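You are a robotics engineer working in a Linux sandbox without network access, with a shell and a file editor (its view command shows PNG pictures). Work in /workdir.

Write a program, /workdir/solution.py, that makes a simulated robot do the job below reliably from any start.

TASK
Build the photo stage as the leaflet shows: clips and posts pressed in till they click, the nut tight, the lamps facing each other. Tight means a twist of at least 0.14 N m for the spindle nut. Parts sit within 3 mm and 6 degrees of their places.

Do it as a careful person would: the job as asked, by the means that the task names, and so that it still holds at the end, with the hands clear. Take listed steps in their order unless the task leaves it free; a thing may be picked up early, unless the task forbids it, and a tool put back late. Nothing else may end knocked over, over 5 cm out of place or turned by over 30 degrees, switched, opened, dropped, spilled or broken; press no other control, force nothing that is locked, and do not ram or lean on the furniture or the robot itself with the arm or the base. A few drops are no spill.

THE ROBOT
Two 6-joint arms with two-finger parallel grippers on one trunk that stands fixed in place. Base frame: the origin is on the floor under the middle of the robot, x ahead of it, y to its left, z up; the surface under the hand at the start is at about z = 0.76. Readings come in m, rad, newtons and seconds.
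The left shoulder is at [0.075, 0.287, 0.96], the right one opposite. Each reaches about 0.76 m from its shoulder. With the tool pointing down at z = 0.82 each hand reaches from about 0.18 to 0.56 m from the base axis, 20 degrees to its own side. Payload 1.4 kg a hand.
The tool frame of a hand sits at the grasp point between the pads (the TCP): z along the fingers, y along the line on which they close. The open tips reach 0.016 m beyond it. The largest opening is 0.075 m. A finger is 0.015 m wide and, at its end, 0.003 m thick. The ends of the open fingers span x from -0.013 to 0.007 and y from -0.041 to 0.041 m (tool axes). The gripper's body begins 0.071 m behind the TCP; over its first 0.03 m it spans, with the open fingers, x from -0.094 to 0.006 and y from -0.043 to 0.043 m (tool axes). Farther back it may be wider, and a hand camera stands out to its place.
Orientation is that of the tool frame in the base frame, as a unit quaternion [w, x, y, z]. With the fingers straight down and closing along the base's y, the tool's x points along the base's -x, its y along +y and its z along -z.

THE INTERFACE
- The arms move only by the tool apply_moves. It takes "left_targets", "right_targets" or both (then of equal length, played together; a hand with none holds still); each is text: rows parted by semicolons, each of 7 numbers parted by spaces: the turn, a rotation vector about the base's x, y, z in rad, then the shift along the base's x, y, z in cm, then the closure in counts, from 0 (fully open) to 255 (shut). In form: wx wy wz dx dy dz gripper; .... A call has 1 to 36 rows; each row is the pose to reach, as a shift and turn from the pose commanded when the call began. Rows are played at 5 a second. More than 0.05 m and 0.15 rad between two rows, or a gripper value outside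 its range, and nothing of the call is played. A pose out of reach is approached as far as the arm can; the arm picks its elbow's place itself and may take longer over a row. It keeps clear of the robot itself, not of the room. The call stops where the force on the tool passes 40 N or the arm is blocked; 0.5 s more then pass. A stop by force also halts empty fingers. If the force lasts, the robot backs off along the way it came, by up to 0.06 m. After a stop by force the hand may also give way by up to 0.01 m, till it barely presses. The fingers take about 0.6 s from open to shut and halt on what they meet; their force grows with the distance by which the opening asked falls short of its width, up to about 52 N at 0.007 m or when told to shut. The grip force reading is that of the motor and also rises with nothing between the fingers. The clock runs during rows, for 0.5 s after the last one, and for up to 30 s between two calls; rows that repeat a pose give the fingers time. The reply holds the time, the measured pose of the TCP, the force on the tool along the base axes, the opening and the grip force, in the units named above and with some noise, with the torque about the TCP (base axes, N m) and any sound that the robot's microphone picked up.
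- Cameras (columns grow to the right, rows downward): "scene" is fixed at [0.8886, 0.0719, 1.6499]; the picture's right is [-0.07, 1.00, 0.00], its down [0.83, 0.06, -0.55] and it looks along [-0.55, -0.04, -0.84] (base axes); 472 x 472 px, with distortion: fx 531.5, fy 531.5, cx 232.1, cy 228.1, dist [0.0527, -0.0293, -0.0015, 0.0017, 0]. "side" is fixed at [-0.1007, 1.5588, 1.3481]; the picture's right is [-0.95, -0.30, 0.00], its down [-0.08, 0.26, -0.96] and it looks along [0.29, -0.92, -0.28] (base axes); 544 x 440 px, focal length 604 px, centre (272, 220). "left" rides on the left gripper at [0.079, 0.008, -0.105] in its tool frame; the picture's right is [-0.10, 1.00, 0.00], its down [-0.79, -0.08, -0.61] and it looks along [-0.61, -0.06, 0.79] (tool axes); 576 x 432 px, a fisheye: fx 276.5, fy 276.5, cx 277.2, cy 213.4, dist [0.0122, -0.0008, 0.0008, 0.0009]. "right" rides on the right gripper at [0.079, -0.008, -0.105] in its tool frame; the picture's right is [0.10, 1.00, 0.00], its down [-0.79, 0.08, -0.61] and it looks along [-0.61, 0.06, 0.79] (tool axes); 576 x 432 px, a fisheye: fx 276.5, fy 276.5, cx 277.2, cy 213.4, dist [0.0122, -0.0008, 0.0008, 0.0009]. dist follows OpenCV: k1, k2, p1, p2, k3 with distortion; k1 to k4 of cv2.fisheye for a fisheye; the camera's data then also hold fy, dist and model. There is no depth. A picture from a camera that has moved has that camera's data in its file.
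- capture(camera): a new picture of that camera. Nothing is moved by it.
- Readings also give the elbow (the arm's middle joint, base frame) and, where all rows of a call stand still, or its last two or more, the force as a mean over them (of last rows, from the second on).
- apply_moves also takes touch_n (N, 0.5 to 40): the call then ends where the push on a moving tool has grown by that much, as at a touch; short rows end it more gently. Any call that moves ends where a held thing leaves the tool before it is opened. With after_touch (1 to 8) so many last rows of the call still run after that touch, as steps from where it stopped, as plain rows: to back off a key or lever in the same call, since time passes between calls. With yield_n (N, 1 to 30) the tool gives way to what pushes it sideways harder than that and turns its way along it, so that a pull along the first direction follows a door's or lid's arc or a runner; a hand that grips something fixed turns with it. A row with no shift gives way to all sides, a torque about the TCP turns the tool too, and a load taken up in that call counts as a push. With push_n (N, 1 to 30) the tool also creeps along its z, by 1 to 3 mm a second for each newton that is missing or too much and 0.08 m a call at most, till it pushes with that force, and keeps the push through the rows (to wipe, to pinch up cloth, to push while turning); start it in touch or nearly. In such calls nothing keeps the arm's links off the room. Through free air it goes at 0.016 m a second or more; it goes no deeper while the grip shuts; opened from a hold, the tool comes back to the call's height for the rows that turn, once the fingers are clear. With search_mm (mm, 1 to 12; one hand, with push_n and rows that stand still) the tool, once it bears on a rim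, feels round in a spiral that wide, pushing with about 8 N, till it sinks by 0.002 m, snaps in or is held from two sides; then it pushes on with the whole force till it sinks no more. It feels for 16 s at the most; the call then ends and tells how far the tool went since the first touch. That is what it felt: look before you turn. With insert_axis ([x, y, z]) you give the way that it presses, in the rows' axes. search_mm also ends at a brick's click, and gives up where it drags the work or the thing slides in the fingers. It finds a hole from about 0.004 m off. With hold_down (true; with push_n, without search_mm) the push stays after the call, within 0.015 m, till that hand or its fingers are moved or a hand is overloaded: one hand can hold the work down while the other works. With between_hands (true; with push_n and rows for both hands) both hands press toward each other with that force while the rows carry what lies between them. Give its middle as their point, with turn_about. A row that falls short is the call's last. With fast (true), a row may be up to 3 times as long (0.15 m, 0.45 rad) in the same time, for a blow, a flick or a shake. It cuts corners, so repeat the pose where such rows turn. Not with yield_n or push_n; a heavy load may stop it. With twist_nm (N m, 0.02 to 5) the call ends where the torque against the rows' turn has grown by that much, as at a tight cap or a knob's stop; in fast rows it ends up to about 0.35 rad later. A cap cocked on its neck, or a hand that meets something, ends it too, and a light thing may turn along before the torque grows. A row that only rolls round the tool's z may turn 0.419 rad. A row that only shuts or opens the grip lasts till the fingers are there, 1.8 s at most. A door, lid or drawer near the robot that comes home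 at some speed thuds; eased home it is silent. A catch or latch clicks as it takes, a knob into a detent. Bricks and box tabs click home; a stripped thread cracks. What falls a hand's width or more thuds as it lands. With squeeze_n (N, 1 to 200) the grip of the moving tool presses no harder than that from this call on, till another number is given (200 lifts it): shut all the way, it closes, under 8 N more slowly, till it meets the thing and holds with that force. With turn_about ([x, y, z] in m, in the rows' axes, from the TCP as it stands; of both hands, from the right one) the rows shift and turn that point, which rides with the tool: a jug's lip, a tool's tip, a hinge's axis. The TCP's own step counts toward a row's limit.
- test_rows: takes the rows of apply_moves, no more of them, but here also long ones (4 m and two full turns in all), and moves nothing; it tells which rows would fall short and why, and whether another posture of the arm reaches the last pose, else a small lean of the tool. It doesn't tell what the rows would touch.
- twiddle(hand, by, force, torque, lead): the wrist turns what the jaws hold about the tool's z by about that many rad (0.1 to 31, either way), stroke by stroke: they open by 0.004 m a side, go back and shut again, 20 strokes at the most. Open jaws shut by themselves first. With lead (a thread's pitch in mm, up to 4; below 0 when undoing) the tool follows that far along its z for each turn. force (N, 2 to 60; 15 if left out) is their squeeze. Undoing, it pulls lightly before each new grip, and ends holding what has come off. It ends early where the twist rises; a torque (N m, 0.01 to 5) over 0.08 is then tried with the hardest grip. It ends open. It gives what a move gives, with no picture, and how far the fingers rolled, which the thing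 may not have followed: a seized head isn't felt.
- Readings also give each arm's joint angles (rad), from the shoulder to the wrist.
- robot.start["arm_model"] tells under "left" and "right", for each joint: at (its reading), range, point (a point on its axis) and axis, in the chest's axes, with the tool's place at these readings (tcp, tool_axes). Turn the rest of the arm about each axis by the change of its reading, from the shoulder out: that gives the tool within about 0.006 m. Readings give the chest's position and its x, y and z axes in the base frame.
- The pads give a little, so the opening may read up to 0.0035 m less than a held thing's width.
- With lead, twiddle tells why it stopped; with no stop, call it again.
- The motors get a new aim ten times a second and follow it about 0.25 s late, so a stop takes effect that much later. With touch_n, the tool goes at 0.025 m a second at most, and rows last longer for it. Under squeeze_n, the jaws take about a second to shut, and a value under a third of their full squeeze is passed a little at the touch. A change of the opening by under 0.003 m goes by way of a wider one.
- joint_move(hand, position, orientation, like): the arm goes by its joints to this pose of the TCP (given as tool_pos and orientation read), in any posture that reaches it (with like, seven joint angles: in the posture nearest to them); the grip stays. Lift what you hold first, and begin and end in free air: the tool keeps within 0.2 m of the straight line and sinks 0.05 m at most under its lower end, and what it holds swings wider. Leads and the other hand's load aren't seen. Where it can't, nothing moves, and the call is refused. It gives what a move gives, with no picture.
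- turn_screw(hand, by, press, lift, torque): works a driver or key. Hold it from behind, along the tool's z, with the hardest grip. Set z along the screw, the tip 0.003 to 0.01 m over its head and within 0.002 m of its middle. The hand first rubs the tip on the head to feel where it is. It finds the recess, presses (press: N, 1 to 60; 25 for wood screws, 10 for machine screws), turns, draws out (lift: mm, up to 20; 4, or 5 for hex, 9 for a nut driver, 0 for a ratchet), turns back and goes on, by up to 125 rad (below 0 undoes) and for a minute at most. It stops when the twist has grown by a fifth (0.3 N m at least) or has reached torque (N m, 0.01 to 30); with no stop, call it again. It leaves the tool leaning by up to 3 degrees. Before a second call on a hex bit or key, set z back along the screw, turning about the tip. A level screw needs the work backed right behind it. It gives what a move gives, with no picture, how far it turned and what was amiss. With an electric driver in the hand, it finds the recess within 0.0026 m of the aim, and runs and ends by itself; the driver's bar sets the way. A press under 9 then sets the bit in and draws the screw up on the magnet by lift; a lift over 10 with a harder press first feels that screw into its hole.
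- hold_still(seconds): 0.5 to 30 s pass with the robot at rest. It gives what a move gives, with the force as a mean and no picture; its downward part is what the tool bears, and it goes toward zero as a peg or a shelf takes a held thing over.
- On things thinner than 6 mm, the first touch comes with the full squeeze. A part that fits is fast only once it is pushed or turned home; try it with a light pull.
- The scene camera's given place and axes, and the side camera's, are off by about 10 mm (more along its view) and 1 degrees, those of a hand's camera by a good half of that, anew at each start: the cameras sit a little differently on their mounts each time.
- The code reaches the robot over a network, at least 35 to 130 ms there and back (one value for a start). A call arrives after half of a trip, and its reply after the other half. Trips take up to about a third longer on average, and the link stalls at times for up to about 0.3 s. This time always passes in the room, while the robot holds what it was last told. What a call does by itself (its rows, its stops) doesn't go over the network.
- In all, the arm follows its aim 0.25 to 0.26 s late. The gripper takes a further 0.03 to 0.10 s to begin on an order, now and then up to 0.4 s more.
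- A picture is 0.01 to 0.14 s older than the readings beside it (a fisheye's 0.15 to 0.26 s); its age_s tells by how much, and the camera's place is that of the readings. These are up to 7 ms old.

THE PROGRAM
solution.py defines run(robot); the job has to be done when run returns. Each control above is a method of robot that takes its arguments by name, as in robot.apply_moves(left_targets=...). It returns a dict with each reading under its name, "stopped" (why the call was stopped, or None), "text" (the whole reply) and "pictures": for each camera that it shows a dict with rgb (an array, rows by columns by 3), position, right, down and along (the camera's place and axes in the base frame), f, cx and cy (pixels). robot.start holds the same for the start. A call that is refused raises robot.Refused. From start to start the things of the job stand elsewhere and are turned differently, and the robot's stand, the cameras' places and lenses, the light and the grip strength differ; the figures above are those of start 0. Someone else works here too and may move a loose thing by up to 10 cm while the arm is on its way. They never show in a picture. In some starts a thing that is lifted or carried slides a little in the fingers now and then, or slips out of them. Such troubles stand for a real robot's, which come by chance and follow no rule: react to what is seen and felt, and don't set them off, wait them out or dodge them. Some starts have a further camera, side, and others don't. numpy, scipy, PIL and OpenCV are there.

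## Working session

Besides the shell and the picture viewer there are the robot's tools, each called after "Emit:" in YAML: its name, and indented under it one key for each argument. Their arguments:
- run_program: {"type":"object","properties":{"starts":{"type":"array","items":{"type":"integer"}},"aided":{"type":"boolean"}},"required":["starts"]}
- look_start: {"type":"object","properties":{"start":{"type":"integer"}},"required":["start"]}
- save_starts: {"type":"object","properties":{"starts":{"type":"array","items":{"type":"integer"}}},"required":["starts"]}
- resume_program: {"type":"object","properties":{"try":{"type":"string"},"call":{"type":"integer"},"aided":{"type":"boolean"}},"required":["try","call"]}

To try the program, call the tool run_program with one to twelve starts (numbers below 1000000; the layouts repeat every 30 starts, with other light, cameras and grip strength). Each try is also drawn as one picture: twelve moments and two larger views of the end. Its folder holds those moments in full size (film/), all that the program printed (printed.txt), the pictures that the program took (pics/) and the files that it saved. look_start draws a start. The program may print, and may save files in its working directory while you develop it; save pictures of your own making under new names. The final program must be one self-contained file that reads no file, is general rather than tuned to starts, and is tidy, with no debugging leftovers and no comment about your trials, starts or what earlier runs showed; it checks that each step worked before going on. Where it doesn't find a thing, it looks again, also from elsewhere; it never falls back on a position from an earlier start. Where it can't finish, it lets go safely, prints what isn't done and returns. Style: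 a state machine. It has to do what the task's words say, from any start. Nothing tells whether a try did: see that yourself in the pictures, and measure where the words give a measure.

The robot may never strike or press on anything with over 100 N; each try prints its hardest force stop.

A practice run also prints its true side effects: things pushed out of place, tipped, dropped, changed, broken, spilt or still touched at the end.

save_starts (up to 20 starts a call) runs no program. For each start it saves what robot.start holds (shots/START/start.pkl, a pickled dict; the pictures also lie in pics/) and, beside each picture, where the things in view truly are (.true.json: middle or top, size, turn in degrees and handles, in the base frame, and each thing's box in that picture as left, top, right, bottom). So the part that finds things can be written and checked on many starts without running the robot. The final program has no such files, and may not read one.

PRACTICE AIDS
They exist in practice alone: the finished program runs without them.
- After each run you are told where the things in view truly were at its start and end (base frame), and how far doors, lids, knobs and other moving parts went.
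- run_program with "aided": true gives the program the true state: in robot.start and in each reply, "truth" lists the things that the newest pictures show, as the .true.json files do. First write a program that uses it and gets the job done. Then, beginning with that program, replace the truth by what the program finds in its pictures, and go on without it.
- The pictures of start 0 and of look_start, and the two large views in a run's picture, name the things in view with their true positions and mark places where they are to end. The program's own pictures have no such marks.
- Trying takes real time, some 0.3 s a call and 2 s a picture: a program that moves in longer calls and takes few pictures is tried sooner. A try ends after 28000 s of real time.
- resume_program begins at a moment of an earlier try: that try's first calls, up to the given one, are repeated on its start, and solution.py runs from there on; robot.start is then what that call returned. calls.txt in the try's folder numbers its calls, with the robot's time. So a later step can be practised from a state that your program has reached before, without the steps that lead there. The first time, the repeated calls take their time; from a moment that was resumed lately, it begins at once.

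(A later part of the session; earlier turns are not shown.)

```bash
cd /workdir; cat src/plan.py src/arm.py
```

```text
# ---------------------------------------------------------------- choosing grasps

SIDE_GAP = 0.007
LIFT, SHOVE = 0.045, 0.04
# with the elbow's angle under this, the arm can be set less and less finely
BENT = 1.15
# what it costs to put a part down and take it anew; a grasp that costs over 1 is shaky, and may be worth that
DETOUR = 0.8
Option = collections.namedtuple('Option', 'cost hand grasp pose')
Plan = collections.namedtuple('Plan', 'take way then')


class Grasp:
    """A pose of the tool on a part, the point between the pads, and the part's width there.
    A flat grasp reaches down to what the part lies on; a rough one only serves to shift it."""

    def __init__(self, T, point, width, cost=0.0, flat=False, rough=False):
        self.T, self.point, self.width, self.cost, self.flat, self.rough = T, point, width, cost, flat, rough
        self.opening = width and min(OPENING, width + 2 * SIDE_GAP - 0.004 * rough)

    def turned(self, turn):
        return Grasp(turn @ self.T, apply(turn, self.point), self.width, self.cost, self.flat, self.rough)


def hand_gap(hand, T, width, P):
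    """How far some points are from a hand at the pose T."""
    P = apply(inv(T), P)
    return min(s.depth(P).min() for s in finger_solids(round(width * 1000)))


def hand_points(hand, T, width):
    balls = hand_balls(hand, round(width * 1000))
    return apply(T, balls[balls[:, 3] == 0, :3])


@functools.lru_cache(None)
def grasps_of(name):
    kind, grasps = KINDS[name], []
    for hold in kind.holds:
        frame = {'x': rz(np.pi / 2), 'y': np.eye(3), 'z': rx(np.pi / 2)}[hold.axis]
        flips = (0, np.pi) if len(kind.turns) == 1 or hold.axis == 'z' else (0,)
        for lean, flip in itertools.product(np.radians(np.arange(-180, 180, 6) + 2), flips):
            R = frame @ rz(flip) @ ry(-lean) @ DOWN
            T = pose(R, hold.point - hold.depth * R[:, 2])
            if hold.floor is not None:
                if abs(lean) > 0.85:
                    continue
                T[2, 3] += hold.floor - apply(T, [(-0.006, 0, 0.016), (0.0063, 0, 0.016)])[:, 2].min()
            P = hand_points('left', T, hold.width + 0.002)
            palm = finger_solids(0)[2].depth(apply(inv(T), kind.skin)).min()
            if palm > 0.01 and min(s.depth(P).min() for s in kind.solids if s.thick) > 0:
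                grasps.append(Grasp(T, apply(T, hold.depth * UP), hold.width, hold.cost, hold.floor is not None))
    return grasps


def rough_grasps(kind, P):
    """Grasps from all sides on a part that lies at P, whichever way its faces look."""
    points, grasps = apply(P, kind.skin), []
    middle, low, top = apply(P, kind.middle), points[:, 2].min(), points[:, 2].max()
    for heading in np.radians(np.arange(0, 360, 8)):
        across = rz(heading)[:, 1]
        reach = (points - middle) @ across
        skew = np.arccos(np.abs(across @ P[:3, :3]).max())
        for lean, sunk in itertools.product(np.radians([-20, 0, 15, 27, 35, 39, 43, 47, 51]), (0.017, 0.011, 0.007)):
            point = np.r_[(middle + across * (reach.max() + reach.min()) / 2)[:2], max(top - sunk, low + 0.003) + 0.002]
            grasps.append(Grasp(inv(P) @ backed(tool_pose(point, heading, lean), 0.012), apply(inv(P), point),
                                np.ptp(reach), 2 * skew + 60 * (0.017 - sunk), rough=True))
    return grasps


def pokes_of(kind):
    """Poses in which the fingertips press on a part's top: shut, or one on each side of a clip's slot."""
    pokes, top = [], kind.skin[:, 2].max() * UP
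    frames = [(np.eye(3), 0.0)] if kind.round else [(np.eye(3), 0.011), (rz(np.pi / 2), 0.0)]
    for (frame, width), lean in itertools.product(frames, np.radians(np.arange(-16, 50, 6))):
        R = frame @ ry(-lean) @ DOWN
        tip = np.array([np.clip(-R[2, 0] / 0.17, -1, 1) * 0.006, 0, 0.016])
        pokes.append(Grasp(pose(R, top - R @ tip), top, width))
    return pokes


def shoves(kind, P, way):
    """Poses from which the shut fingertips, leaning far out, shove a part that lies at P along a level way."""
    points, middle, grasps = apply(P, kind.skin), apply(P, kind.middle), []
    behind = middle + way * (((points - middle) @ way).min() - 0.004)
    for heading, lean, roll, sunk in itertools.product(range(-70, 71, 10), range(44, 65, 4),
                                                       (-105, -90, -75, -60, 60, 75, 90, 105), (0.005, 0.007)):
        R = tool_pose(middle, *np.radians([heading, lean]))[:3, :3] @ rz(np.radians(roll))
        tips = hand_points('left', pose(R), 0.0)
        lowest = tips[:, 2].min()
        blade = tips[tips[:, 2] < lowest + sunk]
        T = pose(R, np.r_[(behind - blade[(blade @ way).argmax()])[:2], points[:, 2].max() - sunk - lowest])
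        grasps.append(Grasp(inv(P) @ T, apply(inv(P), behind), 0.0, abs(R[:, 2] @ way) - 100 * sunk + 0.7))
    return grasps


def hands_gap(giver, A, a, taker, B, b):
    """The gap between two hands with these poses and openings."""
    if balls_gap(*(moved(T, balls[balls[:, 3] > 0]) for T, balls in
                   ((A, hand_balls(giver, 0)), (B, hand_balls(taker, 0))))) < 0.006:
        return 0.0
    return min(hand_gap(giver, A, a, hand_points(taker, B, b)), hand_gap(taker, B, b, hand_points(giver, A, a)))


def backed(T, d):
    return T @ pose(None, -d * UP)


class Planner:
    """Finds how to bring a thing to a pose: straight, by way of the board, or from hand to hand.
    A whim above zero shakes up the costs, so that other grasps get their turn."""

    def __init__(self, world, thing, board, whim=0):
        self.world, self.thing, self.board, self.kind = world, thing, board, thing.kind
        self.whim, self.chance = min(0.4 * whim, 1.0), np.random.default_rng(whim)
        self.rooms = {hand: Room(world, hand, but=[thing], other=False) for hand in HANDS}
        self.held, self.easy = thing.parent in HANDS, whim > 1
        self.stances = {}

    def effort(self, hand, grasp, P, rise, slack):
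        T = P @ grasp.T
        if T[2, 2] > 0.2:
            return np.inf
        q = self.world.joints_for(hand, T, False)
        least = leeway(q)
        if least >= slack:
            least = min(least, 0.03 + leeway(self.world.joints_for(hand, shifted(T, rise * UP), False)))
        return np.inf if least < slack else 4 * max(0, 0.25 - least) + 1.2 * max(0, BENT - q[2]) + (1 + T[2, 2])

    def squeeze(self, hand, grasp, P, rise, need):
        """A cost for how little room an open hand has on its way down to a grasp."""
        least = 0.008
        for h in (0.006 if self.held and grasp.flat else 0.0025, 0.02, rise):
            T = shifted(P @ grasp.T, h * UP)
            gap_here = self.rooms[hand].clearance(self.world.joints_for(hand, T, False), grasp.opening, T, 0.008)
            if gap_here < need:
                return np.inf
            least = min(least, gap_here + 0.004 * (grasp.flat and h < 0.01))
        return 100 * (0.008 - least)

    def best(self, hand, grasp, goals, rise, bound=np.inf, easy=False):
        """The cheapest of some (cost, pose) goals for one grasp, or None."""
        slack, need = (0.0, 0.0005) if easy or self.easy else (0.03, 0.002)
        found = None
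        efforts = [(cost + self.effort(hand, grasp, P, rise, slack), i) for i, (cost, P) in enumerate(goals)]
        for cost, i in sorted(efforts):
            if cost >= bound:
                break
            cost += self.squeeze(hand, grasp, goals[i][1], rise, need)
            if cost < bound:
                bound, found = cost, Option(cost, hand, grasp, goals[i][1])
        return found

    def options(self, goals, rise, grasps=None):
        """All grasps that serve at one of the goals, the cheapest first."""
        found = [self.best(hand, grasp, goals, rise) for hand in HANDS for grasp in grasps or grasps_of(self.thing.name)]
        found = [o._replace(cost=o.cost + o.grasp.cost + self.whim * self.chance.uniform(0, 2)) for o in found if o]
        return sorted(found, key=lambda o: o.cost)

    def alike(self, P, cost=0.0):
        return [(cost, P @ turn) for turn in self.kind.turns]

    def straight(self, starts, goals, rise, suits=None):
        """The cheapest pair of a start and one of the goals with the same grasp, or None."""
        bound, found = np.inf, None
        for start in starts:
            if start.cost >= bound:
                continue
            some = goals if suits is None else [goal for goal in goals if suits(start, goal[1])]
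            end = self.best(start.hand, start.grasp, some, rise, bound - start.cost, self.held)
            if end:
                bound, found = start.cost + end.cost, (start, end)
        return found

    def spots(self, count=5):
        """Free places on the board, within reach of both hands where that can be."""
        B, size = self.world.pose(self.board), self.kind.size
        room = self.rooms['left']
        places = apply(B, [(x, y, 0) for x in np.arange(-0.135, 0.14, 0.015) for y in np.arange(-0.29, 0.3, 0.015)])
        inside = (np.abs(apply(inv(B), places)[:, :2]) < np.array([0.155, 0.315]) - size).all(1)
        free = np.min([s.depth(apply(into, places + 0.005 * UP)) for s, into in room.solids
                       if s is not self.board.solids[0]], axis=0) - size
        far = np.max([np.abs(np.linalg.norm((places - shoulder(h))[:, :2], axis=1) - 0.36) for h in HANDS], axis=0)
        costs = 6 * far + 25 * np.maximum(0.04 - free, 0) + self.whim * self.chance.uniform(0, 1, len(far))
        costs[~inside | (free < 0.008)] = np.inf
        chosen = []
        for i in np.argsort(costs):
            if costs[i] < np.inf and len(chosen) < count and all(np.linalg.norm(places[i] - p) > 0.05 for p in chosen):
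                chosen.append(places[i])
        return chosen

    def layings(self, rest):
        """Poses in which the thing could be put down in one way of lying."""
        upright = abs(rest[2, 2]) > 0.9
        yaws = np.arange(0, 2 * np.pi / (len(self.kind.turns) if upright else 1) - 0.01, np.pi / 9)
        return [pose(rz(yaw), spot) @ rest for spot in self.spots() for yaw in yaws]

    def stops(self, rest, ends):
        """Where the thing could be put down so that one of the ending grasps can take it from there."""
        goals = []
        for P in self.layings(rest):
            bound = np.inf
            for end in ends[:30]:
                again = self.best(end.hand, end.grasp, self.alike(P), LIFT, bound - end.cost)
                bound = end.cost + again.cost if again else bound
            goals += self.alike(P, bound) if bound < np.inf else []
        return goals

    def handy(self, rest):
        """Places to put the thing down at where no end is in sight yet, with costs left to chance."""
        rng = np.random.default_rng(int(1e6 * abs(self.world.pose(self.thing)[0, 3])))
        return [goal for P in self.layings(rest) for goal in self.alike(P, rng.uniform(0, 2) - rest[2, 2])]

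    def meeting(self, start, taker, grasp):
        """Where in the air the thing could be while both hands hold it."""
        giver, world = start.hand, self.world
        if giver not in self.stances:
            rng, self.stances[giver] = np.random.default_rng(0), []
            for _ in range(2500):
                T = tool_pose(rng.uniform((0.3, -0.1, 0.95), (0.48, 0.1, 1.1)),
                              -SIDE[giver] * rng.uniform(-0.6, 2.2), rng.uniform(-0.3, 1.9))
                T[:3, :3] = T[:3, :3] @ rz(rng.uniform(-1.8, 1.8))
                qs = [world.joints_for(giver, backed(T, d), False) for d in (0, 0.04)]
                if min(map(leeway, qs)) > 0.12:
                    self.stances[giver].append((min(map(leeway, qs)), qs[0], T))
        found, across = [], inv(start.grasp.T) @ grasp.T
        for least, q, T in self.stances[giver]:
            other = world.joints_for(taker, T @ across, False)
            if leeway(other) > 0.1:
                least = min(least, leeway(other), leeway(world.joints_for(taker, backed(T @ across, 0.05), False)))
                found += [(min(least, 0.35) - 0.3 * T[2, 3], len(found), q, T, other)] if least > 0.1 else []
        for _, _, q, T, other in sorted(found, reverse=True)[:25]:
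            room, P = self.rooms[giver], T @ inv(start.grasp.T)
            mine, theirs = room.balls(giver, q, T, 0.02), room.balls(taker, other, T @ across, 0.02)
            if (min(arms_gap(mine[-12:], theirs), arms_gap(theirs[-12:], mine)) > 0.02
                    and apply(P, self.kind.skin)[:, 2].min() > 0.92 and room.clearance(q, 0.02, T) > 0.025
                    and self.rooms[taker].clearance(other, 0.02, T @ across) > 0.025):
                return P
        return None

    def through_air(self, starts, ends):
        need = 0.002 if self.held else 0.004
        pairs = []
        for start, turn in itertools.product(starts, self.kind.turns[::2 if self.kind.round else 1]):
            for end in ends:
                along = start.grasp.T[:3, 2] @ turn[:3, :3] @ end.grasp.T[:3, 2]
                if end.hand != start.hand and along < 0.35:
                    pairs.append((start.cost + end.cost + max(along, -0.4), len(pairs), start, end, turn))
        searches = 0
        for _, _, start, end, turn in sorted(pairs)[:6000]:
            a, b = start.grasp, end.grasp.turned(turn)
            if all(hands_gap(start.hand, backed(a.T, da), wa, end.hand, backed(b.T, db), wb) > need for da, wa, db, wb in
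                   ((0, a.width, 0, b.opening), (0, a.opening, 0, b.width), (0, a.width, 0.012, b.opening),
                    (0.012, a.opening, 0, b.width))):
                P, searches = self.meeting(start, end.hand, b), searches + 1
                if P is not None:
                    return start, Option(end.cost, end.hand, b, P)
                if searches > 120:
                    break
        return None

    def nearer(self):
        """How to shove a thing that lies out of reach along a free way towards an arm, or None."""
        now, found = self.world.pose(self.thing), []
        skin, room = apply(now, self.kind.skin), self.rooms['left']
        for turn in np.radians(np.arange(75, 286, 15)):
            way = rz(turn)[:, 0]
            swept = np.concatenate([skin + s * SHOVE * way + 0.003 * UP for s in (0.5, 1, 1.2)])
            gain = np.subtract(*(min(np.linalg.norm(now[:3, 3] + d * way - shoulder(h)) for h in HANDS) for d in (0, SHOVE)))
            if gain > 0.3 * SHOVE and min(solid.depth(apply(into, swept)).min() for solid, into in room.solids) > 0.002:
                starts = self.options([(1 - gain / SHOVE, now)], LIFT, shoves(self.kind, now, way))
                found.append(self.straight(starts, [(0.0, shifted(now, SHOVE * way))], LIFT))
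        return min(filter(None, found), key=lambda pair: pair[0].cost + pair[1].cost, default=None)

    def starts(self, grasp=None):
        now = self.world.pose(self.thing)
        return [Option(0.0, self.thing.parent, grasp, now)] if self.held else self.options(self.alike(now), LIFT)

    def direct(self, starts, goal, step):
        """The grasp and the turn with which the thing goes straight to its seat; a nut needs room to turn on."""
        def spins(start, P):
            return all(leeway(self.world.joints_for(start.hand, P @ pose(rz(-a)) @ start.grasp.T, False)) > 0.08
                       for a in (0.5, 1.0, 1.5))

        return self.straight([start for start in starts if not start.grasp.rough], self.alike(goal), step.rise,
                             spins if step.fix == 'screw' else None)

    def plan(self, goal, step, grasp=None):
        """The next grasp and what to do with it; grasp is the present one where the thing is held."""
        now, starts = self.world.pose(self.thing), self.starts(grasp)
        direct = self.direct(starts, goal, step)
        bound = direct[1].cost + max(direct[0].grasp.cost - 1, 0) - DETOUR if direct else np.inf
        ends = [end for end in self.options(self.alike(goal), step.rise) if end.cost < bound] if bound > 0 else []
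        rests = sorted(self.kind.rests, key=lambda rest: (rest[2, 2] < 0.9, -rest[2, :3] @ now[2, :3]))[:2]
        for rest in rests:
            found = starts and ends and self.straight(starts, self.stops(rest, ends), LIFT)
            if found:
                return Plan(found[0], 'board', found[1])
        if direct:
            return Plan(direct[0], 'seat', direct[1])
        if not ends:
            raise Trouble('the place of the %s is out of reach' % step.title)
        if rests and not self.held:
            starts = starts + self.options([(1.0, now)], LIFT, rough_grasps(self.kind, now))
        if rests and (not self.held or grasp.rough):
            lying = min((rest @ turn for rest in self.kind.rests for turn in self.kind.turns),
                        key=lambda rest: -rest[2, :3] @ now[2, :3])
            found = self.straight(starts[:20], self.stops(lying, ends) or self.handy(lying), LIFT)
            if found:
                return Plan(found[0], 'board', found[1])
        starts = [start for start in starts if not start.grasp.rough]
        found = self.through_air(starts, ends)
        if found:
            return Plan(found[0], 'air', found[1])
        found = self.straight(starts[:12], [goal for rest in self.kind.rests for goal in self.handy(rest)], LIFT)
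        if found:
            return Plan(found[0], 'board', found[1])
        if self.held:
            return Plan(None, 'aside', None)
        found = self.thing.parent is None and self.kind.rests and self.nearer()
        if found:
            return Plan(found[0], 'shove', found[1])
        raise Trouble('no way to bring the %s to its place' % step.title)


# ---------------------------------------------------------------- driving a soft arm
# A joint moves only once its aim leads it by its friction, which grows with its load.
# Tables of friction hold the lead (rad) for turning ahead, then for turning back.

FRICTION = np.array([[7, 6, 6, 19, 16, 15.5], [7.3, 9, 8, 18, 16.5, 15.5]]) / 1000
FRICTION_PER_NM = np.array([[0, 1.9, 1.9, 3, 0, 0], [0, 2.7, 2.7, 8, 0, 0]]) / 1000
STIFFNESS = np.array([80.0, 80.0, 80.0, 10.0, 10.0, 10.0])
EASY = np.array([0.7, 0.0, 0.0, 0.6, 0.7, 0.7])
OPENING, EMPTY = 0.075, 0.0005


class Trouble(Exception):
    """A step that did not work out."""


class Arm:
    """Sends joint aims as rows, and leads each joint by as much as its friction holds it back."""

    def __init__(self, robot, hand):
        self.robot, self.hand = robot, hand
        self.friction = FRICTION.copy()
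        self.grip, self.aim, self.heard, self.mate = 0, None, [], None
        self.read(robot.start, True)

    def band(self, q):
        return self.friction + FRICTION_PER_NM * np.abs(weight_torque(self.hand, q))

    def read(self, reply, stopped=False):
        """Takes in the readings; a stop sets the commanded pose to about where the hand is."""
        hand = self.hand
        q = joints_of(hand, reply[hand + '_joint angles'])
        weights = np.r_[[0.4] * 3, [4.0] * 3][:, None]
        J = jacobian(hand, q) * weights
        miss = offset(read_pose(reply, hand), forward(hand, q)) * weights[:, 0]
        self.q = q + np.linalg.solve(J.T @ J + np.eye(6), J.T @ miss)
        if stopped:
            self.aim = self.q
        self.width = reply[hand + '_width']
        self.reply = reply
        lag, (ahead, back) = self.aim - self.q, self.band(self.q)
        self.play = np.clip(lag / np.array([0.005, 0.025, 0.02, 0.02, 0.012, 0.012]), -1, 1)
        self.strain = lag - np.clip(lag, -1.2 * back, 1.2 * ahead)
        self.load = weight_torque(hand, self.q) - STIFFNESS * self.strain

    def anchor(self):
        """Makes the commanded pose known by asking for the present one."""
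        T = forward(self.hand, self.q)
        x, y, z, w = Rotation.from_matrix(T[:3, :3]).as_quat()
        try:
            reply = self.robot.joint_move(hand=self.hand, position=T[:3, 3].tolist(), orientation=[w, x, y, z])
        except self.robot.Refused:
            return
        self.aim = self.q
        self.take_in(reply, bool(reply['stopped']))

    def take_in(self, reply, stopped):
        self.heard += [reply['heard']] if reply.get('heard') else []
        self.read(reply, stopped)
        self.mate.read(reply, stopped)

    def send(self, aims, grip=None, **options):
        """Plays joint aims, one a row; tells whether they ran to their end."""
        self.grip = self.grip if grip is None else grip
        steps, last = [], self.aim
        for aim in aims:
            aim = np.clip(aim, Q_LOW, Q_HIGH)
            aim[2] = max(aim[2], FORE_RISE + 0.1)
            far, turn = gap(forward(self.hand, last), forward(self.hand, aim))
            n = int(max(far / 0.04, turn / 0.13)) + 1
            steps += [last + (aim - last) * (i + 1) / n for i in range(n)]
            last = aim
        for i in range(0, len(steps), 36):
            start = forward(self.hand, self.aim)
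            rows = [offset(forward(self.hand, q), start) * [1, 1, 1, 100, 100, 100] for q in steps[i:i + 36]]
            text = ';'.join(' '.join('%.6f' % v for v in row) + ' %d' % self.grip for row in rows)
            reply = self.robot.apply_moves(**{self.hand + '_targets': text}, **options)
            self.aim = steps[i:i + 36][-1]
            self.take_in(reply, bool(reply['stopped']))
            if reply['stopped'] or any('out of reach' in key for key in reply):
                self.anchor()
                self.mate.anchor()
                return False
        return True

    def lead(self, goals):
        """The aims that bring the joints through these angles."""
        at, aim, aims = self.q, self.aim - self.strain, []
        for goal in goals:
            moves, (ahead, back) = np.abs(goal - at) > 0.0006, self.band(goal)
            aim = np.where(moves, goal + np.where(goal > at, ahead, -back), aim)
            at = np.where(moves, goal, at)
            aims.append(aim)
        return aims

    def note_friction(self, side, joints, gain):
        """Learns from the lag at which joints have come to rest."""
        lag = (self.aim - self.q) * (1 - 2 * side)
        self.friction[side] += gain * joints * np.clip(lag - self.band(self.q)[side], -0.008, 0.008)
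        self.friction = np.clip(self.friction, FRICTION - [0.004, *[0.008] * 5], FRICTION + 0.008)

    def follow(self, goals, grip=None):
        """Goes through joint angles in free air."""
        way, aims = goals[-1] - ([self.q] + goals)[max(0, len(goals) - 5)], self.lead(goals)
        if not self.send(aims + aims[-1:], grip):
            return False
        for side in (0, 1):
            self.note_friction(side, way * (1 - 2 * side) > 0.012, 0.15)
        return True

    def easy_aim(self, q):
        """The aim at which the joints rest at q well within their friction, their play always to the same side."""
        ahead, back = self.band(q)
        return q + (ahead - back) / 2 + EASY * (ahead + back) / 2

    def ease(self):
        """Takes all strain off the joints."""
        n = 2 + int(np.abs(self.strain).max() / 0.04)
        goal = self.easy_aim(self.q)
        return self.send([self.aim + (goal - self.aim) * (i + 1) / n for i in range(n)])

    def swing(self, goal, joints):
        """Brings some joints to their goals with a short run-up, always from the same side; the others rest."""
        goal = np.where(joints, goal, self.q)
        (ahead, back), rest = self.band(goal), self.easy_aim(goal)
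        run = np.array([0.006, 0.008, 0.008, 0.012, 0.012, 0.012])
        start = np.minimum(goal - run, self.q)
        first = np.where(start < self.q, start - back, self.aim)
        aims = [first, first] + [goal + ahead - (goal - start) * s for s in (0.8, 0.35, 0.08, 0, 0)]
        if not self.send([np.where(joints, aim, rest) for aim in aims]):
            return False
        self.note_friction(0, joints, 0.25)
        return self.send([self.easy_aim(self.q)])

    def dip(self, angle, pace):
        """Turns the shoulder's pitch alone, which takes the hand down (or up) on an arc."""
        ahead, back = self.band(self.q)[:, 1]
        n = int(abs(angle) / pace) + 2
        aims = np.tile(self.aim, (n + 2, 1))
        aims[:, 1] = self.q[1] + (ahead if angle > 0 else -back) + angle * np.minimum(np.arange(n + 2) / n, 1)
        return self.send(list(aims))

    def rest(self, rows=2):
        return self.send([self.aim] * rows)

    def open_to(self, width):
        self.send([self.aim] * 2, counts(width))
        for _ in range(2):
            if self.width < width - 0.004:
                self.rest()

    def shut(self, force):
        self.send([self.aim] * 6, 255, squeeze_n=force)
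        for _ in range(3):
            width = self.width
            self.rest(1)
            if abs(self.width - width) < 0.0005:
                break

    def clicked(self):
        return any(word in sound for sound in self.heard for word in ('snap', 'click'))


def counts(width):
    return int(round(255 * np.clip(1 - width / OPENING, 0, 1)))
```

```bash
cd /workdir; awk '/== checking/{f=1} f' /tmp/f13/trace.txt | cut -c1-200 | head -90
```

```text
766 1317 == checking None wall 426 cpu 424 mem 314
766 1317   [766] way_to (left,[ 0.6605 -0.108   1.6728  1.1985 -0.0562 -0.0755],0.01706,False) -> ([-0.5552  0.7687  0.9207  1.2819 -0.3254 -1.0142],[-0.5409  0.7584  0.9295  1.2809 -0.3222 -1.0031],[
767 1324 [766] park (left) -> None 
767 1324 [767] way_to (right,[0.6528 0.5577 1.1657 1.368  0.1331 0.0176],0.075,True) -> ([ 0.4483 -0.022   2.058   0.459   0.35    0.2003],[ 0.4535 -0.0072  2.0353  0.4821  0.3445  0.1956],[0.4619 0.0
770 1329 look right pic 102
770 1329   match base  q 0.99 n 253 s 0.72 [-0.4 -0.1 -0. ] [-1.5 -0.6  1. ]
770 1329   [770] way_to (right,[-0.6722 -0.1431  1.6779  1.1853  0.0076  0.0516],0.075,False) -> ([0.6469 0.5553 1.1669 1.3676 0.1311 0.0204],[0.6335 0.5482 1.172  1.3658 0.1299 0.0208],[0.6114 0.5365
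771 1335 [770] park (right) -> None 
771 1335 [771] way_to (left,[-0.6471  0.3409  1.5295  1.1602  0.0901 -0.1571],0.075,True) -> ([ 0.6588 -0.1104  1.6754  1.2007 -0.0558 -0.0761],[ 0.6456 -0.1058  1.6739  1.2003 -0.0544 -0.0769],[ 0.62
774 1342 look left pic 103
774 1342   match base  q 0.96 n 203 s 0.68 [-0.4  0.1  0. ] [0.6 0.7 0.5]
774 1342     match base  q 0.00 n 0 s 0.00 [0. 0. 0.] [0. 0. 0.]
774 1342     match base loose q 0.00 n 0 s 0.00 [0. 0. 0.] [0. 0. 0.]
774 1342     match platter  q 0.00 n 0 s 0.00 [0. 0. 0.] [0. 0. 0.]
774 1342     match plinth  q 0.00 n 0 s 0.00 [0. 0. 0.] [0. 0. 0.]
774 1342     match plinth loose q 0.00 n 0 s 0.00 [0. 0. 0.] [0. 0. 0.]
774 1342     match base  q 0.96 n 205 s 0.68 [-0.2  0.1 -0.1] [-0.1  0.2  0.1]
774 1342     match base loose q 0.79 n 189 s 0.56 [ 0.2 -0.1 -0.2] [-2.6  0.4  1.3]
774 1342     match platter  q 0.81 n 106 s 0.75 [-0.1  0.  -0. ] [-0.3 -0.8 -0.2]
774 1342     match plinth  q 0.97 n 65 s 1.52 [ 0.3 -0.1 -0. ] [-0.2 -0.8 -0.4]
774 1342     match plinth loose q 0.97 n 61 s 1.52 [ 0.3 -0.2 -0.1] [-0.2 -0.9 -0.5]
774 1342 [774] examine (plinth,(view#770,view#774)) -> True 
774 1342 [774] fault (plinth) -> None 
774 1342     match base  q 0.00 n 0 s 0.00 [0. 0. 0.] [0. 0. 0.]
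774 1342     match base loose q 0.00 n 0 s 0.00 [0. 0. 0.] [0. 0. 0.]
774 1342     match post  q 0.00 n 0 s 0.00 [0. 0. 0.] [0. 0. 0.]
774 1342     match lamp  q 0.00 n 0 s 0.00 [0. 0. 0.] [0. 0. 0.]
774 1342     match lamp loose q 0.00 n 0 s 0.00 [0. 0. 0.] [0. 0. 0.]
774 1342     match base  q 0.96 n 206 s 0.68 [-0.2  0.1 -0. ] [0.2 0.3 0. ]
774 1342     match base loose q 0.80 n 188 s 0.55 [ 0.1 -0.1 -0.1] [-2.4  0.5  0.8]
774 1342     match post  q 0.00 n 0 s 0.00 [0. 0. 0.] [0. 0. 0.]
774 1342     match lamp  q 0.94 n 155 s 0.74 [ 0.2 -0.1 -0.1] [-0.2 -1.3  0.1]
774 1342     match lamp loose q 0.94 n 154 s 0.74 [ 0.2 -0.2 -0.1] [-0.2 -1.3  0.2]
774 1342   [774] mistaken (view#774,lamp) -> False 
774 1342 [774] examine (left lamp,(view#770,view#774)) -> True 
774 1342 [774] fault (left lamp) -> None 
774 1342     match base  q 0.00 n 0 s 0.00 [0. 0. 0.] [0. 0. 0.]
774 1342     match base loose q 0.00 n 0 s 0.00 [0. 0. 0.] [0. 0. 0.]
774 1342     match post  q 0.00 n 0 s 0.00 [0. 0. 0.] [0. 0. 0.]
774 1342     match lamp  q 0.00 n 0 s 0.00 [0. 0. 0.] [0. 0. 0.]
774 1342     match lamp loose q 0.00 n 0 s 0.00 [0. 0. 0.] [0. 0. 0.]
774 1342     match base  q 0.96 n 207 s 0.68 [-0.2  0.1 -0.1] [0.  0.5 0.2]
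774 1342     match base loose q 0.71 n 176 s 0.53 [-0.1 -0.  -0.2] [-2.5  0.6  0.5]
774 1342     match post  q 0.82 n 28 s 0.51 [ 0.1 -0.1 -0. ] [-0.2 -0.3  0.5]
774 1342     match lamp  q 0.90 n 92 s 0.71 [ 0.1 -0.1 -0.2] [-0.5 -0.1 -0.1]
774 1342     match lamp loose q 0.91 n 94 s 0.72 [ 0.3 -0.1 -0.2] [-0.5 -0.2 -0.2]
774 1342   [774] mistaken (view#774,lamp) -> False 
774 1342 [774] examine (right lamp,(view#770,view#774)) -> True 
774 1342 [774] fault (right lamp) -> None 
774 1342     match base  q 0.00 n 0 s 0.00 [0. 0. 0.] [0. 0. 0.]
774 1342     match base loose q 0.00 n 0 s 0.00 [0. 0. 0.] [0. 0. 0.]
774 1342     match lamp  q 0.00 n 0 s 0.00 [0. 0. 0.] [0. 0. 0.]
774 1342     match lamp loose q 0.00 n 0 s 0.00 [0. 0. 0.] [0. 0. 0.]
774 1342     match orange  q 0.00 n 0 s 0.00 [0. 0. 0.] [0. 0. 0.]
774 1342     match orange loose q 0.00 n 0 s 0.00 [0. 0. 0.] [0. 0. 0.]
774 1342     match base  q 0.96 n 206 s 0.68 [-0.2  0.1 -0. ] [0.1 0.4 0. ]
774 1342     match base loose q 0.72 n 178 s 0.54 [-0.  -0.  -0.2] [-2.4  0.5  0.4]
774 1342     match lamp  q 0.94 n 154 s 0.74 [-0.1 -0.1 -0. ] [ 0.  -0.2 -0.1]
774 1342     match lamp loose q 0.94 n 154 s 0.74 [-0.1 -0.1 -0. ] [ 0.  -0.2 -0.1]
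774 1342   [774] mistaken (view#774,lamp) -> False 
774 1342     match orange  q 0.95 n 95 s 1.47 [-0.2 -0.  -0.3] [ 0.1 -0.1 -0.5]
774 1342     match orange loose q 0.95 n 95 s 1.47 [-0.1  0.  -0.4] [ 0.1 -0.1 -0.7]
774 1342 [774] examine (orange filter,(view#770,view#774)) -> True 
774 1342 [774] fault (orange filter) -> None 
774 1342     match base  q 0.00 n 0 s 0.00 [0. 0. 0.] [0. 0. 0.]
774 1342     match base loose q 0.00 n 0 s 0.00 [0. 0. 0.] [0. 0. 0.]
774 1342     match lamp  q 0.00 n 0 s 0.00 [0. 0. 0.] [0. 0. 0.]
774 1342     match lamp loose q 0.00 n 0 s 0.00 [0. 0. 0.] [0. 0. 0.]
774 1342     match blue  q 0.00 n 0 s 0.00 [0. 0. 0.] [0. 0. 0.]
774 1342     match blue loose q 0.00 n 0 s 0.00 [0. 0. 0.] [0. 0. 0.]
774 1342     match base  q 0.96 n 206 s 0.68 [-0.2  0.1 -0. ] [0.1 0.3 0. ]
774 1342     match base loose q 0.70 n 176 s 0.53 [-0.1 -0.  -0.2] [-2.4  0.5  0.4]
774 1342     match lamp  q 0.90 n 93 s 0.71 [ 0.   0.  -0.1] [-0.2 -0.1 -0.1]
774 1342     match lamp loose q 0.91 n 94 s 0.71 [ 0.   0.  -0.1] [-0.2 -0.1 -0.1]
774 1342   [774] mistaken (view#774,lamp) -> False 
774 1342     match blue  q 0.87 n 15 s 1.23 [-0.1 -0.1  0.1] [-0.1 -0.1  0. ]
774 1342     match blue loose q 0.00 n 0 s 0.00 [ 0.6 -1.4  7.5] [ 0.6  0.1 -0.2]
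774 1342 [774] examine (blue filter,(view#770,view#774)) -> False 
774 1342     match base  q 0.00 n 0 s 0.00 [0. 0. 0.] [0. 0. 0.]
774 1342     match base loose q 0.00 n 0 s 0.00 [0. 0. 0.] [0. 0. 0.]
774 1342     match clip  q 0.00 n 0 s 0.00 [0. 0. 0.] [0. 0. 0.]
774 1342     match clip  q 0.00 n 0 s 0.00 [0. 0. 0.] [0. 0. 0.]
774 1342     match backdrop  q 0.00 n 0 s 0.00 [0. 0. 0.] [0. 0. 0.]
774 1342     match backdrop loose q 0.00 n 0 s 0.00 [0. 0. 0.] [0. 0. 0.]
774 1342     match base  q 0.96 n 206 s 0.68 [-0.1  0.1 -0. ] [0.1 0.3 0. ]
774 1342     match base loose q 0.70 n 176 s 0.53 [-0.1 -0.  -0.1] [-2.4  0.4  0.3]
774 1342     match clip  q 0.98 n 50 s 1.46 [ 0.3 -0.2  0.1] [-0.2 -1.  -0.1]
774 1342     match clip  q 1.00 n 33 s 1.45 [ 0.1 -0.2  0.1] [-0.5 -0.4 -0.1]
774 1342     match backdrop  q 0.89 n 187 s 1.39 [-0.2 -0.2  0. ] [-0.3 -0.8 -0.5]
774 1342     match backdrop loose q 0.88 n 184 s 1.38 [-0.2 -0.2 -0. ] [-0.2 -1.  -0.6]
```

```bash
cd /workdir; cat sv.py u2.py; cat src/parts.py
```

```text
from lg import *
import time,resource
class Dummy:
    Refused=Exception
    def __init__(s,n): s.start=load(n)
def setup(run,upto=None):
    L=getlog(run); job=Job(Dummy(0)); w=job.world
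    first=[e['n'] for e in L if e.get('kind')=='state' and e['state']=='choosing'][0]
    E=[e for e in looks(run,L) if e['n']<=first]; last=E[-1]
    w.errors=last['errors']; w.put(job.base,None,last['things'][0][3],spread(.05,1,5,.3))
    for hand in HANDS:
        k=w.k[hand][MOUNT]; w.P[k,k]=0.0005**2
    for e in E[2:]:
        arms={}
        for h in HANDS: arms[h]=copy.copy(job.arms[h]); arms[h].__dict__.update(e['arms'][h])
        job.shots.append((e['view'],arms))
    job.review()
    truth={}
    for e in E:
        for t in e['truth'] or []: truth[(t['name'],tuple(np.round(t['centre'],2)))]=t
    return job,[v for v,_ in job.shots],list(truth.values())
KIND={'bearing ring':'ring','white platter':'platter','spindle nut':'nut','red plinth':'plinth','lamp post':'post','yellow card clip':'clip','lamp head':'lamp','orange filter':'orange','blue filter':'blue','green backdrop':'backdrop'}
if __name__=='__main__':
  for run in sys.argv[1:]:
    t0=time.process_time(); job,views,truth=setup(run); print(run,len(views),'review %.1f'%(time.process_time()-t0))
    st=Finder.settle; sc={}
    def settle(self,thing,guess): sc[thing]=guess.score; st(self,thing,guess)
    Finder.settle=settle
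    t0=time.process_time(); job.find_board(views); print('board %.1f'%(time.process_time()-t0),job.board.T[:3,3],np.degrees(heading_of(job.board.T)).round(1))
    for name in LEAST:
        t0=time.process_time(); job.find(name,views,WHOLE_TABLE); s=''
        for t in job.things:
            if t.name==name:
                if not t.found: s+=' MISSING'; continue
                m=apply(t.T,t.kind.middle); c=[x for x in truth if KIND.get(x['name'])==name]
                x=min(c,key=lambda x:np.linalg.norm(m[:2]-x['centre'][:2])) if c else None
                s+=' | s %.2f z %s'%(sc[t],t.T[:3,2].round(2))+(' err %s yaw %.0f (true %.0f tilt %.0f)'%(((m-x['centre'])*1000).round(1),np.degrees(heading_of(t.T)),x['yaw'],x['tilt']) if x else '')
        if s: print('  %-8s %.1fs'%(name,time.process_time()-t0),s)
    Finder.settle=st
    print('maxrss',resource.getrusage(0).ru_maxrss//1024)
from js import *
L=getlog('014_start13'); job=job_at(L,963); w=job.world
w.arms['right'].q=[e for e in L if e.get('kind')=='send' and e['n']==964][0]['q']
e=[e for e in L if e.get('kind')=='send' and e['n']==965][0]
a,b=e['q0'],e['aim']; room=Room(w,'left')
T=shifted(job.plan.take.pose@job.plan.take.grasp.T,LIFT*UP); b=w.joints_for('left',T)
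print(room.clearance(a,.075),room.clearance(b,.075)); way=room.route(a,b,.075); print(np.array(way))
for p,q in zip(way,way[1:]): print([round(1000*room.clearance(p+(q-p)*s,.075)) for s in np.linspace(0,1,21)])
print([ (t.name,w.pose(t)[:3,3].round(3)) for t in w.things if t.name in('post','base')])
for e in L:
    if e['name']=='capture' and e['n'] in (626,650,952,958,974): print(e['n'],[(t['name'],t['centre'],t['tilt']) for t in e['reply']['truth'] if t['name'] in('lamp head','lamp post','stage base')])


# ---------------------------------------------------------------- the gripper

@functools.lru_cache(None)
def finger_solids(width):
    """The fingers and the gripper's body in the tool frame; the width is in mm."""
    side = [(6.3, 0, 16), (-6, 0, 16), (6.3, 2.6, 16), (-6, 2.6, 16), (6.3, 8.5, -14), (6.3, 2, -50),
            (6.3, 25, -50), (6.3, 26, -70), (6.3, 4, -70), (-75, 4, -62), (-75, 20, -70)]
    fingers = [Hull('finger', [(x, s * (width / 2 + y), z) for x, y, z in side]) for s in (-1, 1)]
    return fingers + [box('finger', (-94, 8), (-46, 46), (-170, -68), drawn=False)]


class FingerOutline(Outline):
    """The edges of the fingers, which the hand's own camera always sees from the same side."""
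    EDGES = [((-15.9, 0, 4), (-46.1, 1.93, -30), 1, 16), ((6.2, 3.14, 13), (6.05, 5.94, -2), -1, 9),
             ((6.33, 8.57, -14), (6.3, 21.14, -44), -1, 18), ((6.3, 1, 15.65), (6.3, 2, 15.65), -1, 3)]

    def __init__(self, view, cam, width, T, others=()):
        P, D = [], []
        for s in (-1, 1):
            for a, b, way, n in self.EDGES:
                a, b = (np.array(v) / 1000 * [1, s, 1] + [0, s * width / 2, 0] for v in (a, b))
                P.append(np.linspace(a, b, n))
                D.append(np.tile(unit(b - a) * way * s, (n, 1)))
        self.P, self.D = np.concatenate(P), np.concatenate(D)
        self.axis, self.weight = np.tile(unit([1, 1, 1]), (len(self.P), 1)), np.ones(len(self.P))
        self.view, self.cam, self.side = view, cam, np.zeros(len(self.P))


# ---------------------------------------------------------------- the kit
# Shapes are in mm. A part's frame lies in the middle of its underside, z up; a lamp shines along its x.
# The frames of the base and the board lie in the middle of their tops, x to the back, y to the left.

TABLE, BOARD, BASE_TOP = 0.760, 0.766, 0.788
SPINDLE = (-12, 0)
POST_SOCKETS = ((-45, 100), (-45, -100))
CLIP_SOCKETS = ((65.7, 55.9), (65.7, -55.9))


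def base_solids():
    solids = [box('plate', (-84.5, 84.5), (-119.2, 119.2), (-22, 0)), Disc('steel', 3.8, 0, 36.6, SPINDLE)]
    for (px, py), (x, y) in zip(POST_SOCKETS, CLIP_SOCKETS):
        solids += [Disc('white', 9.36, 0, 0.05, (px, py)), Disc('black', 5.18, 0, 0.1, (px, py)),
                   box('white', (x - 9.69, x + 9.69), (y - 12.48, y + 12.48), (0, 0.05)),
                   box('black', (x - 5.05, x + 5.05), (y - 8.29, y + 8.29), (0, 0.1))]
    return solids


def board_solids():
    leaflet = [(x, y, z) for y in (-220, 220) for x, z in ((245, -6), (385, 260), (400, -6))]
    return [box('board', (-160, 160), (-320, 320), (-6, 0)), box('wood', (8, 62), (-293, -165), (0, 14)),
            box('wood', (90, 134), (-308, -150), (0, 16)), box('wood', (-35, 145), (279, 307), (0, 16)),
            Hull('white', leaflet)]


def clip_solids():
    jaws = [prism('yellow', [(1.84 * s, 16.8), (10 * s, 16.8), (10 * s, 34), (3.7 * s, 34), (1.84 * s, 28)], (-12, 12))
            for s in (-1, 1)]
    return [box('yellow', (-12, 12), (-10, 10), (11, 16.8)), box('yellow', (-8, 8), (-5, 5), (0, 11))] + jaws


def lamp_solids():
    solids = [box('slate', (-18, 11), (-23, 23), (0, 36)), box('slate', (11, 18), (-23, 23), (0, 2.9)),
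              box('lens', (11, 11.1), (-15, 15), (5, 33.2)), Disc('black', 4.28, -0.05, 0)]
    for s in (-1, 1):
        solids += [box('slate', (11, 16.15), (20.1 * s, 23 * s), (2.9, 36)),
                   box('slate', (16.15, 18), (14.6 * s, 23 * s), (2.9, 36))]
    return solids


class Mark:
    """Spots on one face of a part that differ from the plain surface beside them: by being yellower, or by a step
    in brightness that is steeper than the surface's own shading. A row holds a spot and two plain points (mm)."""

    def __init__(self, normal, rows, step):
        self.normal, self.points, self.step = np.array(normal), np.reshape(rows, (-1, 3)) / 1000, step

    def evidence(self, view, T, bodies):
        """Up to 1 where the mark shows at the pose T, down to -1 where it ought to and does not."""
        P, eye = apply(T, self.points), view.cam[:3, 3]
        uv, rays = view.project(P, view.cam), unit(P - eye)
        facing = np.clip((-rays[0] @ T[:3, :3] @ self.normal - 0.25) / 0.3, 0, 1)
        if not facing:
            return 0.0
        seen = view.inside(uv) & (cast(bodies, eye, rays)[0] > np.linalg.norm(P - eye, axis=1) - 0.002)
        seen = seen.reshape(-1, 3).all(1)
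        if not seen.any():
            return 0.0
        rgb = view.sample(uv).reshape(-1, 3, 3)[seen]
        level = rgb.max(2) + 10
        yellow, steps = (rgb[..., 0] - rgb[..., 2]) / level, np.abs(np.diff(np.log(level)))
        contrast = np.maximum((yellow[:, 0] - yellow[:, 1]) / 0.3, (steps[:, 0] - steps[:, 1]) / self.step)
        return facing * seen.mean() * (2 * np.clip(np.percentile(contrast, 60), 0, 1) - 1)


# the lens, the slot on top, and the hole underneath
LAMP_MARKS = [Mark((1, 0, 0), [[(11.2, y, z)] + [(18, np.copysign(19, y), z)] * 2
                               for y in range(-11, 12, 5) for z in range(9, 31, 5)], np.inf),
              Mark((0, 0, 1), [[(x, y, 36) for x in (13.6, 8, 3)] for y in (-18.5, -17, -15.5, -8, 0, 8, 15.5, 17, 18.5)], 0.4),
              Mark((0, 0, -1), [[r * rz(k * np.pi / 4)[:, 0] for r in (1.5, 7, 11)] for k in range(8)], 0.33)]


def filter_solids(paint):
    return [box(paint, (-1.65, 1.65), (-19.1, 19.1), (0, 37.4)), box(paint, (-4.83, 4.83), (-18.7, 18.7), (37.4, 51))]


class Hold:
    """Where pads may go on a part: the point between them, the axis they close along and the width there,
    how far beyond the TCP that point lies, the lowest level for a fingertip, and a cost."""

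    def __init__(self, point, axis, width, depth=8, floor=None, cost=0.0):
        self.point, self.axis, self.cost = np.array(point) / 1000, axis, cost
        self.width, self.depth, self.floor = width / 1000, depth / 1000, None if floor is None else floor / 1000


class Kind:
    """A sort of thing: its shape, in how many turns about z it is the same, its holds, the ways it can lie,
    and marks that tell its faces apart."""

    def __init__(self, solids, turns=1, holds=(), rests=(), marks=()):
        self.solids, self.holds, self.round, self.marks = solids, holds, turns > 4, marks
        self.turns = [pose(rz(2 * np.pi * i / turns)) for i in range(turns)]
        self.skin = skin(solids)
        self.middle = (self.skin.min(0) + self.skin.max(0)) / 2
        self.size = np.linalg.norm(self.skin - self.middle, axis=1).max()
        self.rests = [pose(R, -R @ self.middle * [1, 1, 0] - UP * (self.skin @ R[2]).min()) for R in rests]

    def marking(self, view, T, others):
        """How well a picture bears out the marks at the pose T."""
        return sum(mark.evidence(view, T, view.hands + others + [(self.solids, T)]) for mark in self.marks)


UPRIGHT, ON_SIDE, ON_FACE, ON_HEAD = np.eye(3), rx(np.pi / 2), ry(np.pi / 2), rx(np.pi)
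FILTER_HOLDS = [Hold((0, 0, 45), 'x', 9.66, 9), Hold((0, 0, 45), 'y', 37.4, 9, cost=0.3),
                Hold((0, 11, 45), 'x', 9.66, 10, cost=0.5), Hold((0, -11, 45), 'x', 9.66, 10, cost=0.5),
                Hold((0, 0, 14), 'y', 38.2, 14, cost=1.0)]
KINDS = {
    'base': Kind(base_solids()),
    'board': Kind(board_solids()),
    'ring': Kind([Disc('steel', 26, 0, 10), Disc('blue', 21.2, 10, 10.03), Disc('white', 12.1, 10, 10.06),
                  Disc('black', 4.9, 10, 10.09)], 24, [Hold((0, 0, 0), 'y', 52, 12.5, 0.3)], [UPRIGHT]),
    'platter': Kind([Disc('white', 60, 0, 5), Disc('white', 18, 5, 17), Disc('black', 4.45, 17, 17.05)], 24,
                    [Hold((0, 0, 0), 'y', 36, 12, 5.3)], [UPRIGHT]),
    'nut': Kind([Disc('brass', 13, 0, 12), Disc('bore', 4.5, 12, 12.05)], 24, [Hold((0, 0, 0), 'y', 26, 12, 0.3)],
                [UPRIGHT]),
    'plinth': Kind([Disc('red', 27, 0, 33), Disc('black', 18.4, -0.05, 0)], 24, [Hold((0, 0, 20), 'y', 54, 7)],
                   [UPRIGHT, ON_HEAD]),
    'post': Kind([Disc('steel', 7, 13, 73.3), Disc('steel', 5, 0, 13), Disc('steel', 3.9, 73.3, 85)], 24,
                 [Hold((0, 0, 50), 'y', 14, 6), Hold((0, 0, 65), 'y', 14, 7, cost=0.2),
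                  Hold((0, 0, 35), 'y', 14, 7, cost=0.1), Hold((0, 0, 43), 'y', 14, 14, cost=1.0)], [ON_FACE]),
    'clip': Kind(clip_solids(), 2,
                 [Hold((0, 0, 26), 'x', 24, 8), Hold((0, 0, 26), 'y', 20, 8, cost=0.2),
                  Hold((0, 0, 27), 'x', 24, 12, cost=0.4), Hold((0, 0, 27), 'y', 20, 12, cost=0.5),
                  Hold((0, 0, 16), 'x', 24, 12, cost=0.6), Hold((0, 0, 16), 'y', 20, 12, cost=0.6),
                  Hold((0, 0, 17), 'z', 34, 12, cost=0.9)], [UPRIGHT, ON_SIDE, ON_FACE, ON_HEAD]),
    'lamp': Kind(lamp_solids(), 1, [Hold((-2, 0, 21), 'y', 46, 6), Hold((-4, 0, 18), 'z', 36, 8, cost=1.0),
                                    Hold((0, 17, 22), 'x', 36, 7, cost=2.3), Hold((0, -17, 22), 'x', 36, 7, cost=2.3)],
                 [UPRIGHT, ON_SIDE, ON_SIDE.T, ON_FACE, ON_FACE.T, ON_HEAD], LAMP_MARKS),
    'orange': Kind(filter_solids('orange'), 2, FILTER_HOLDS, [ry(1.49)]),
    'blue': Kind(filter_solids('blue'), 2, FILTER_HOLDS, [ry(1.49)]),
    'backdrop': Kind([box('green', (-85, 85), (-1.5, 1.5), (0, 120))], 2,
                     [Hold((x, 0, 103), 'y', 3, 4, cost=abs(x) / 100) for x in (0, -35, 35, -68, 68)]),
}
```

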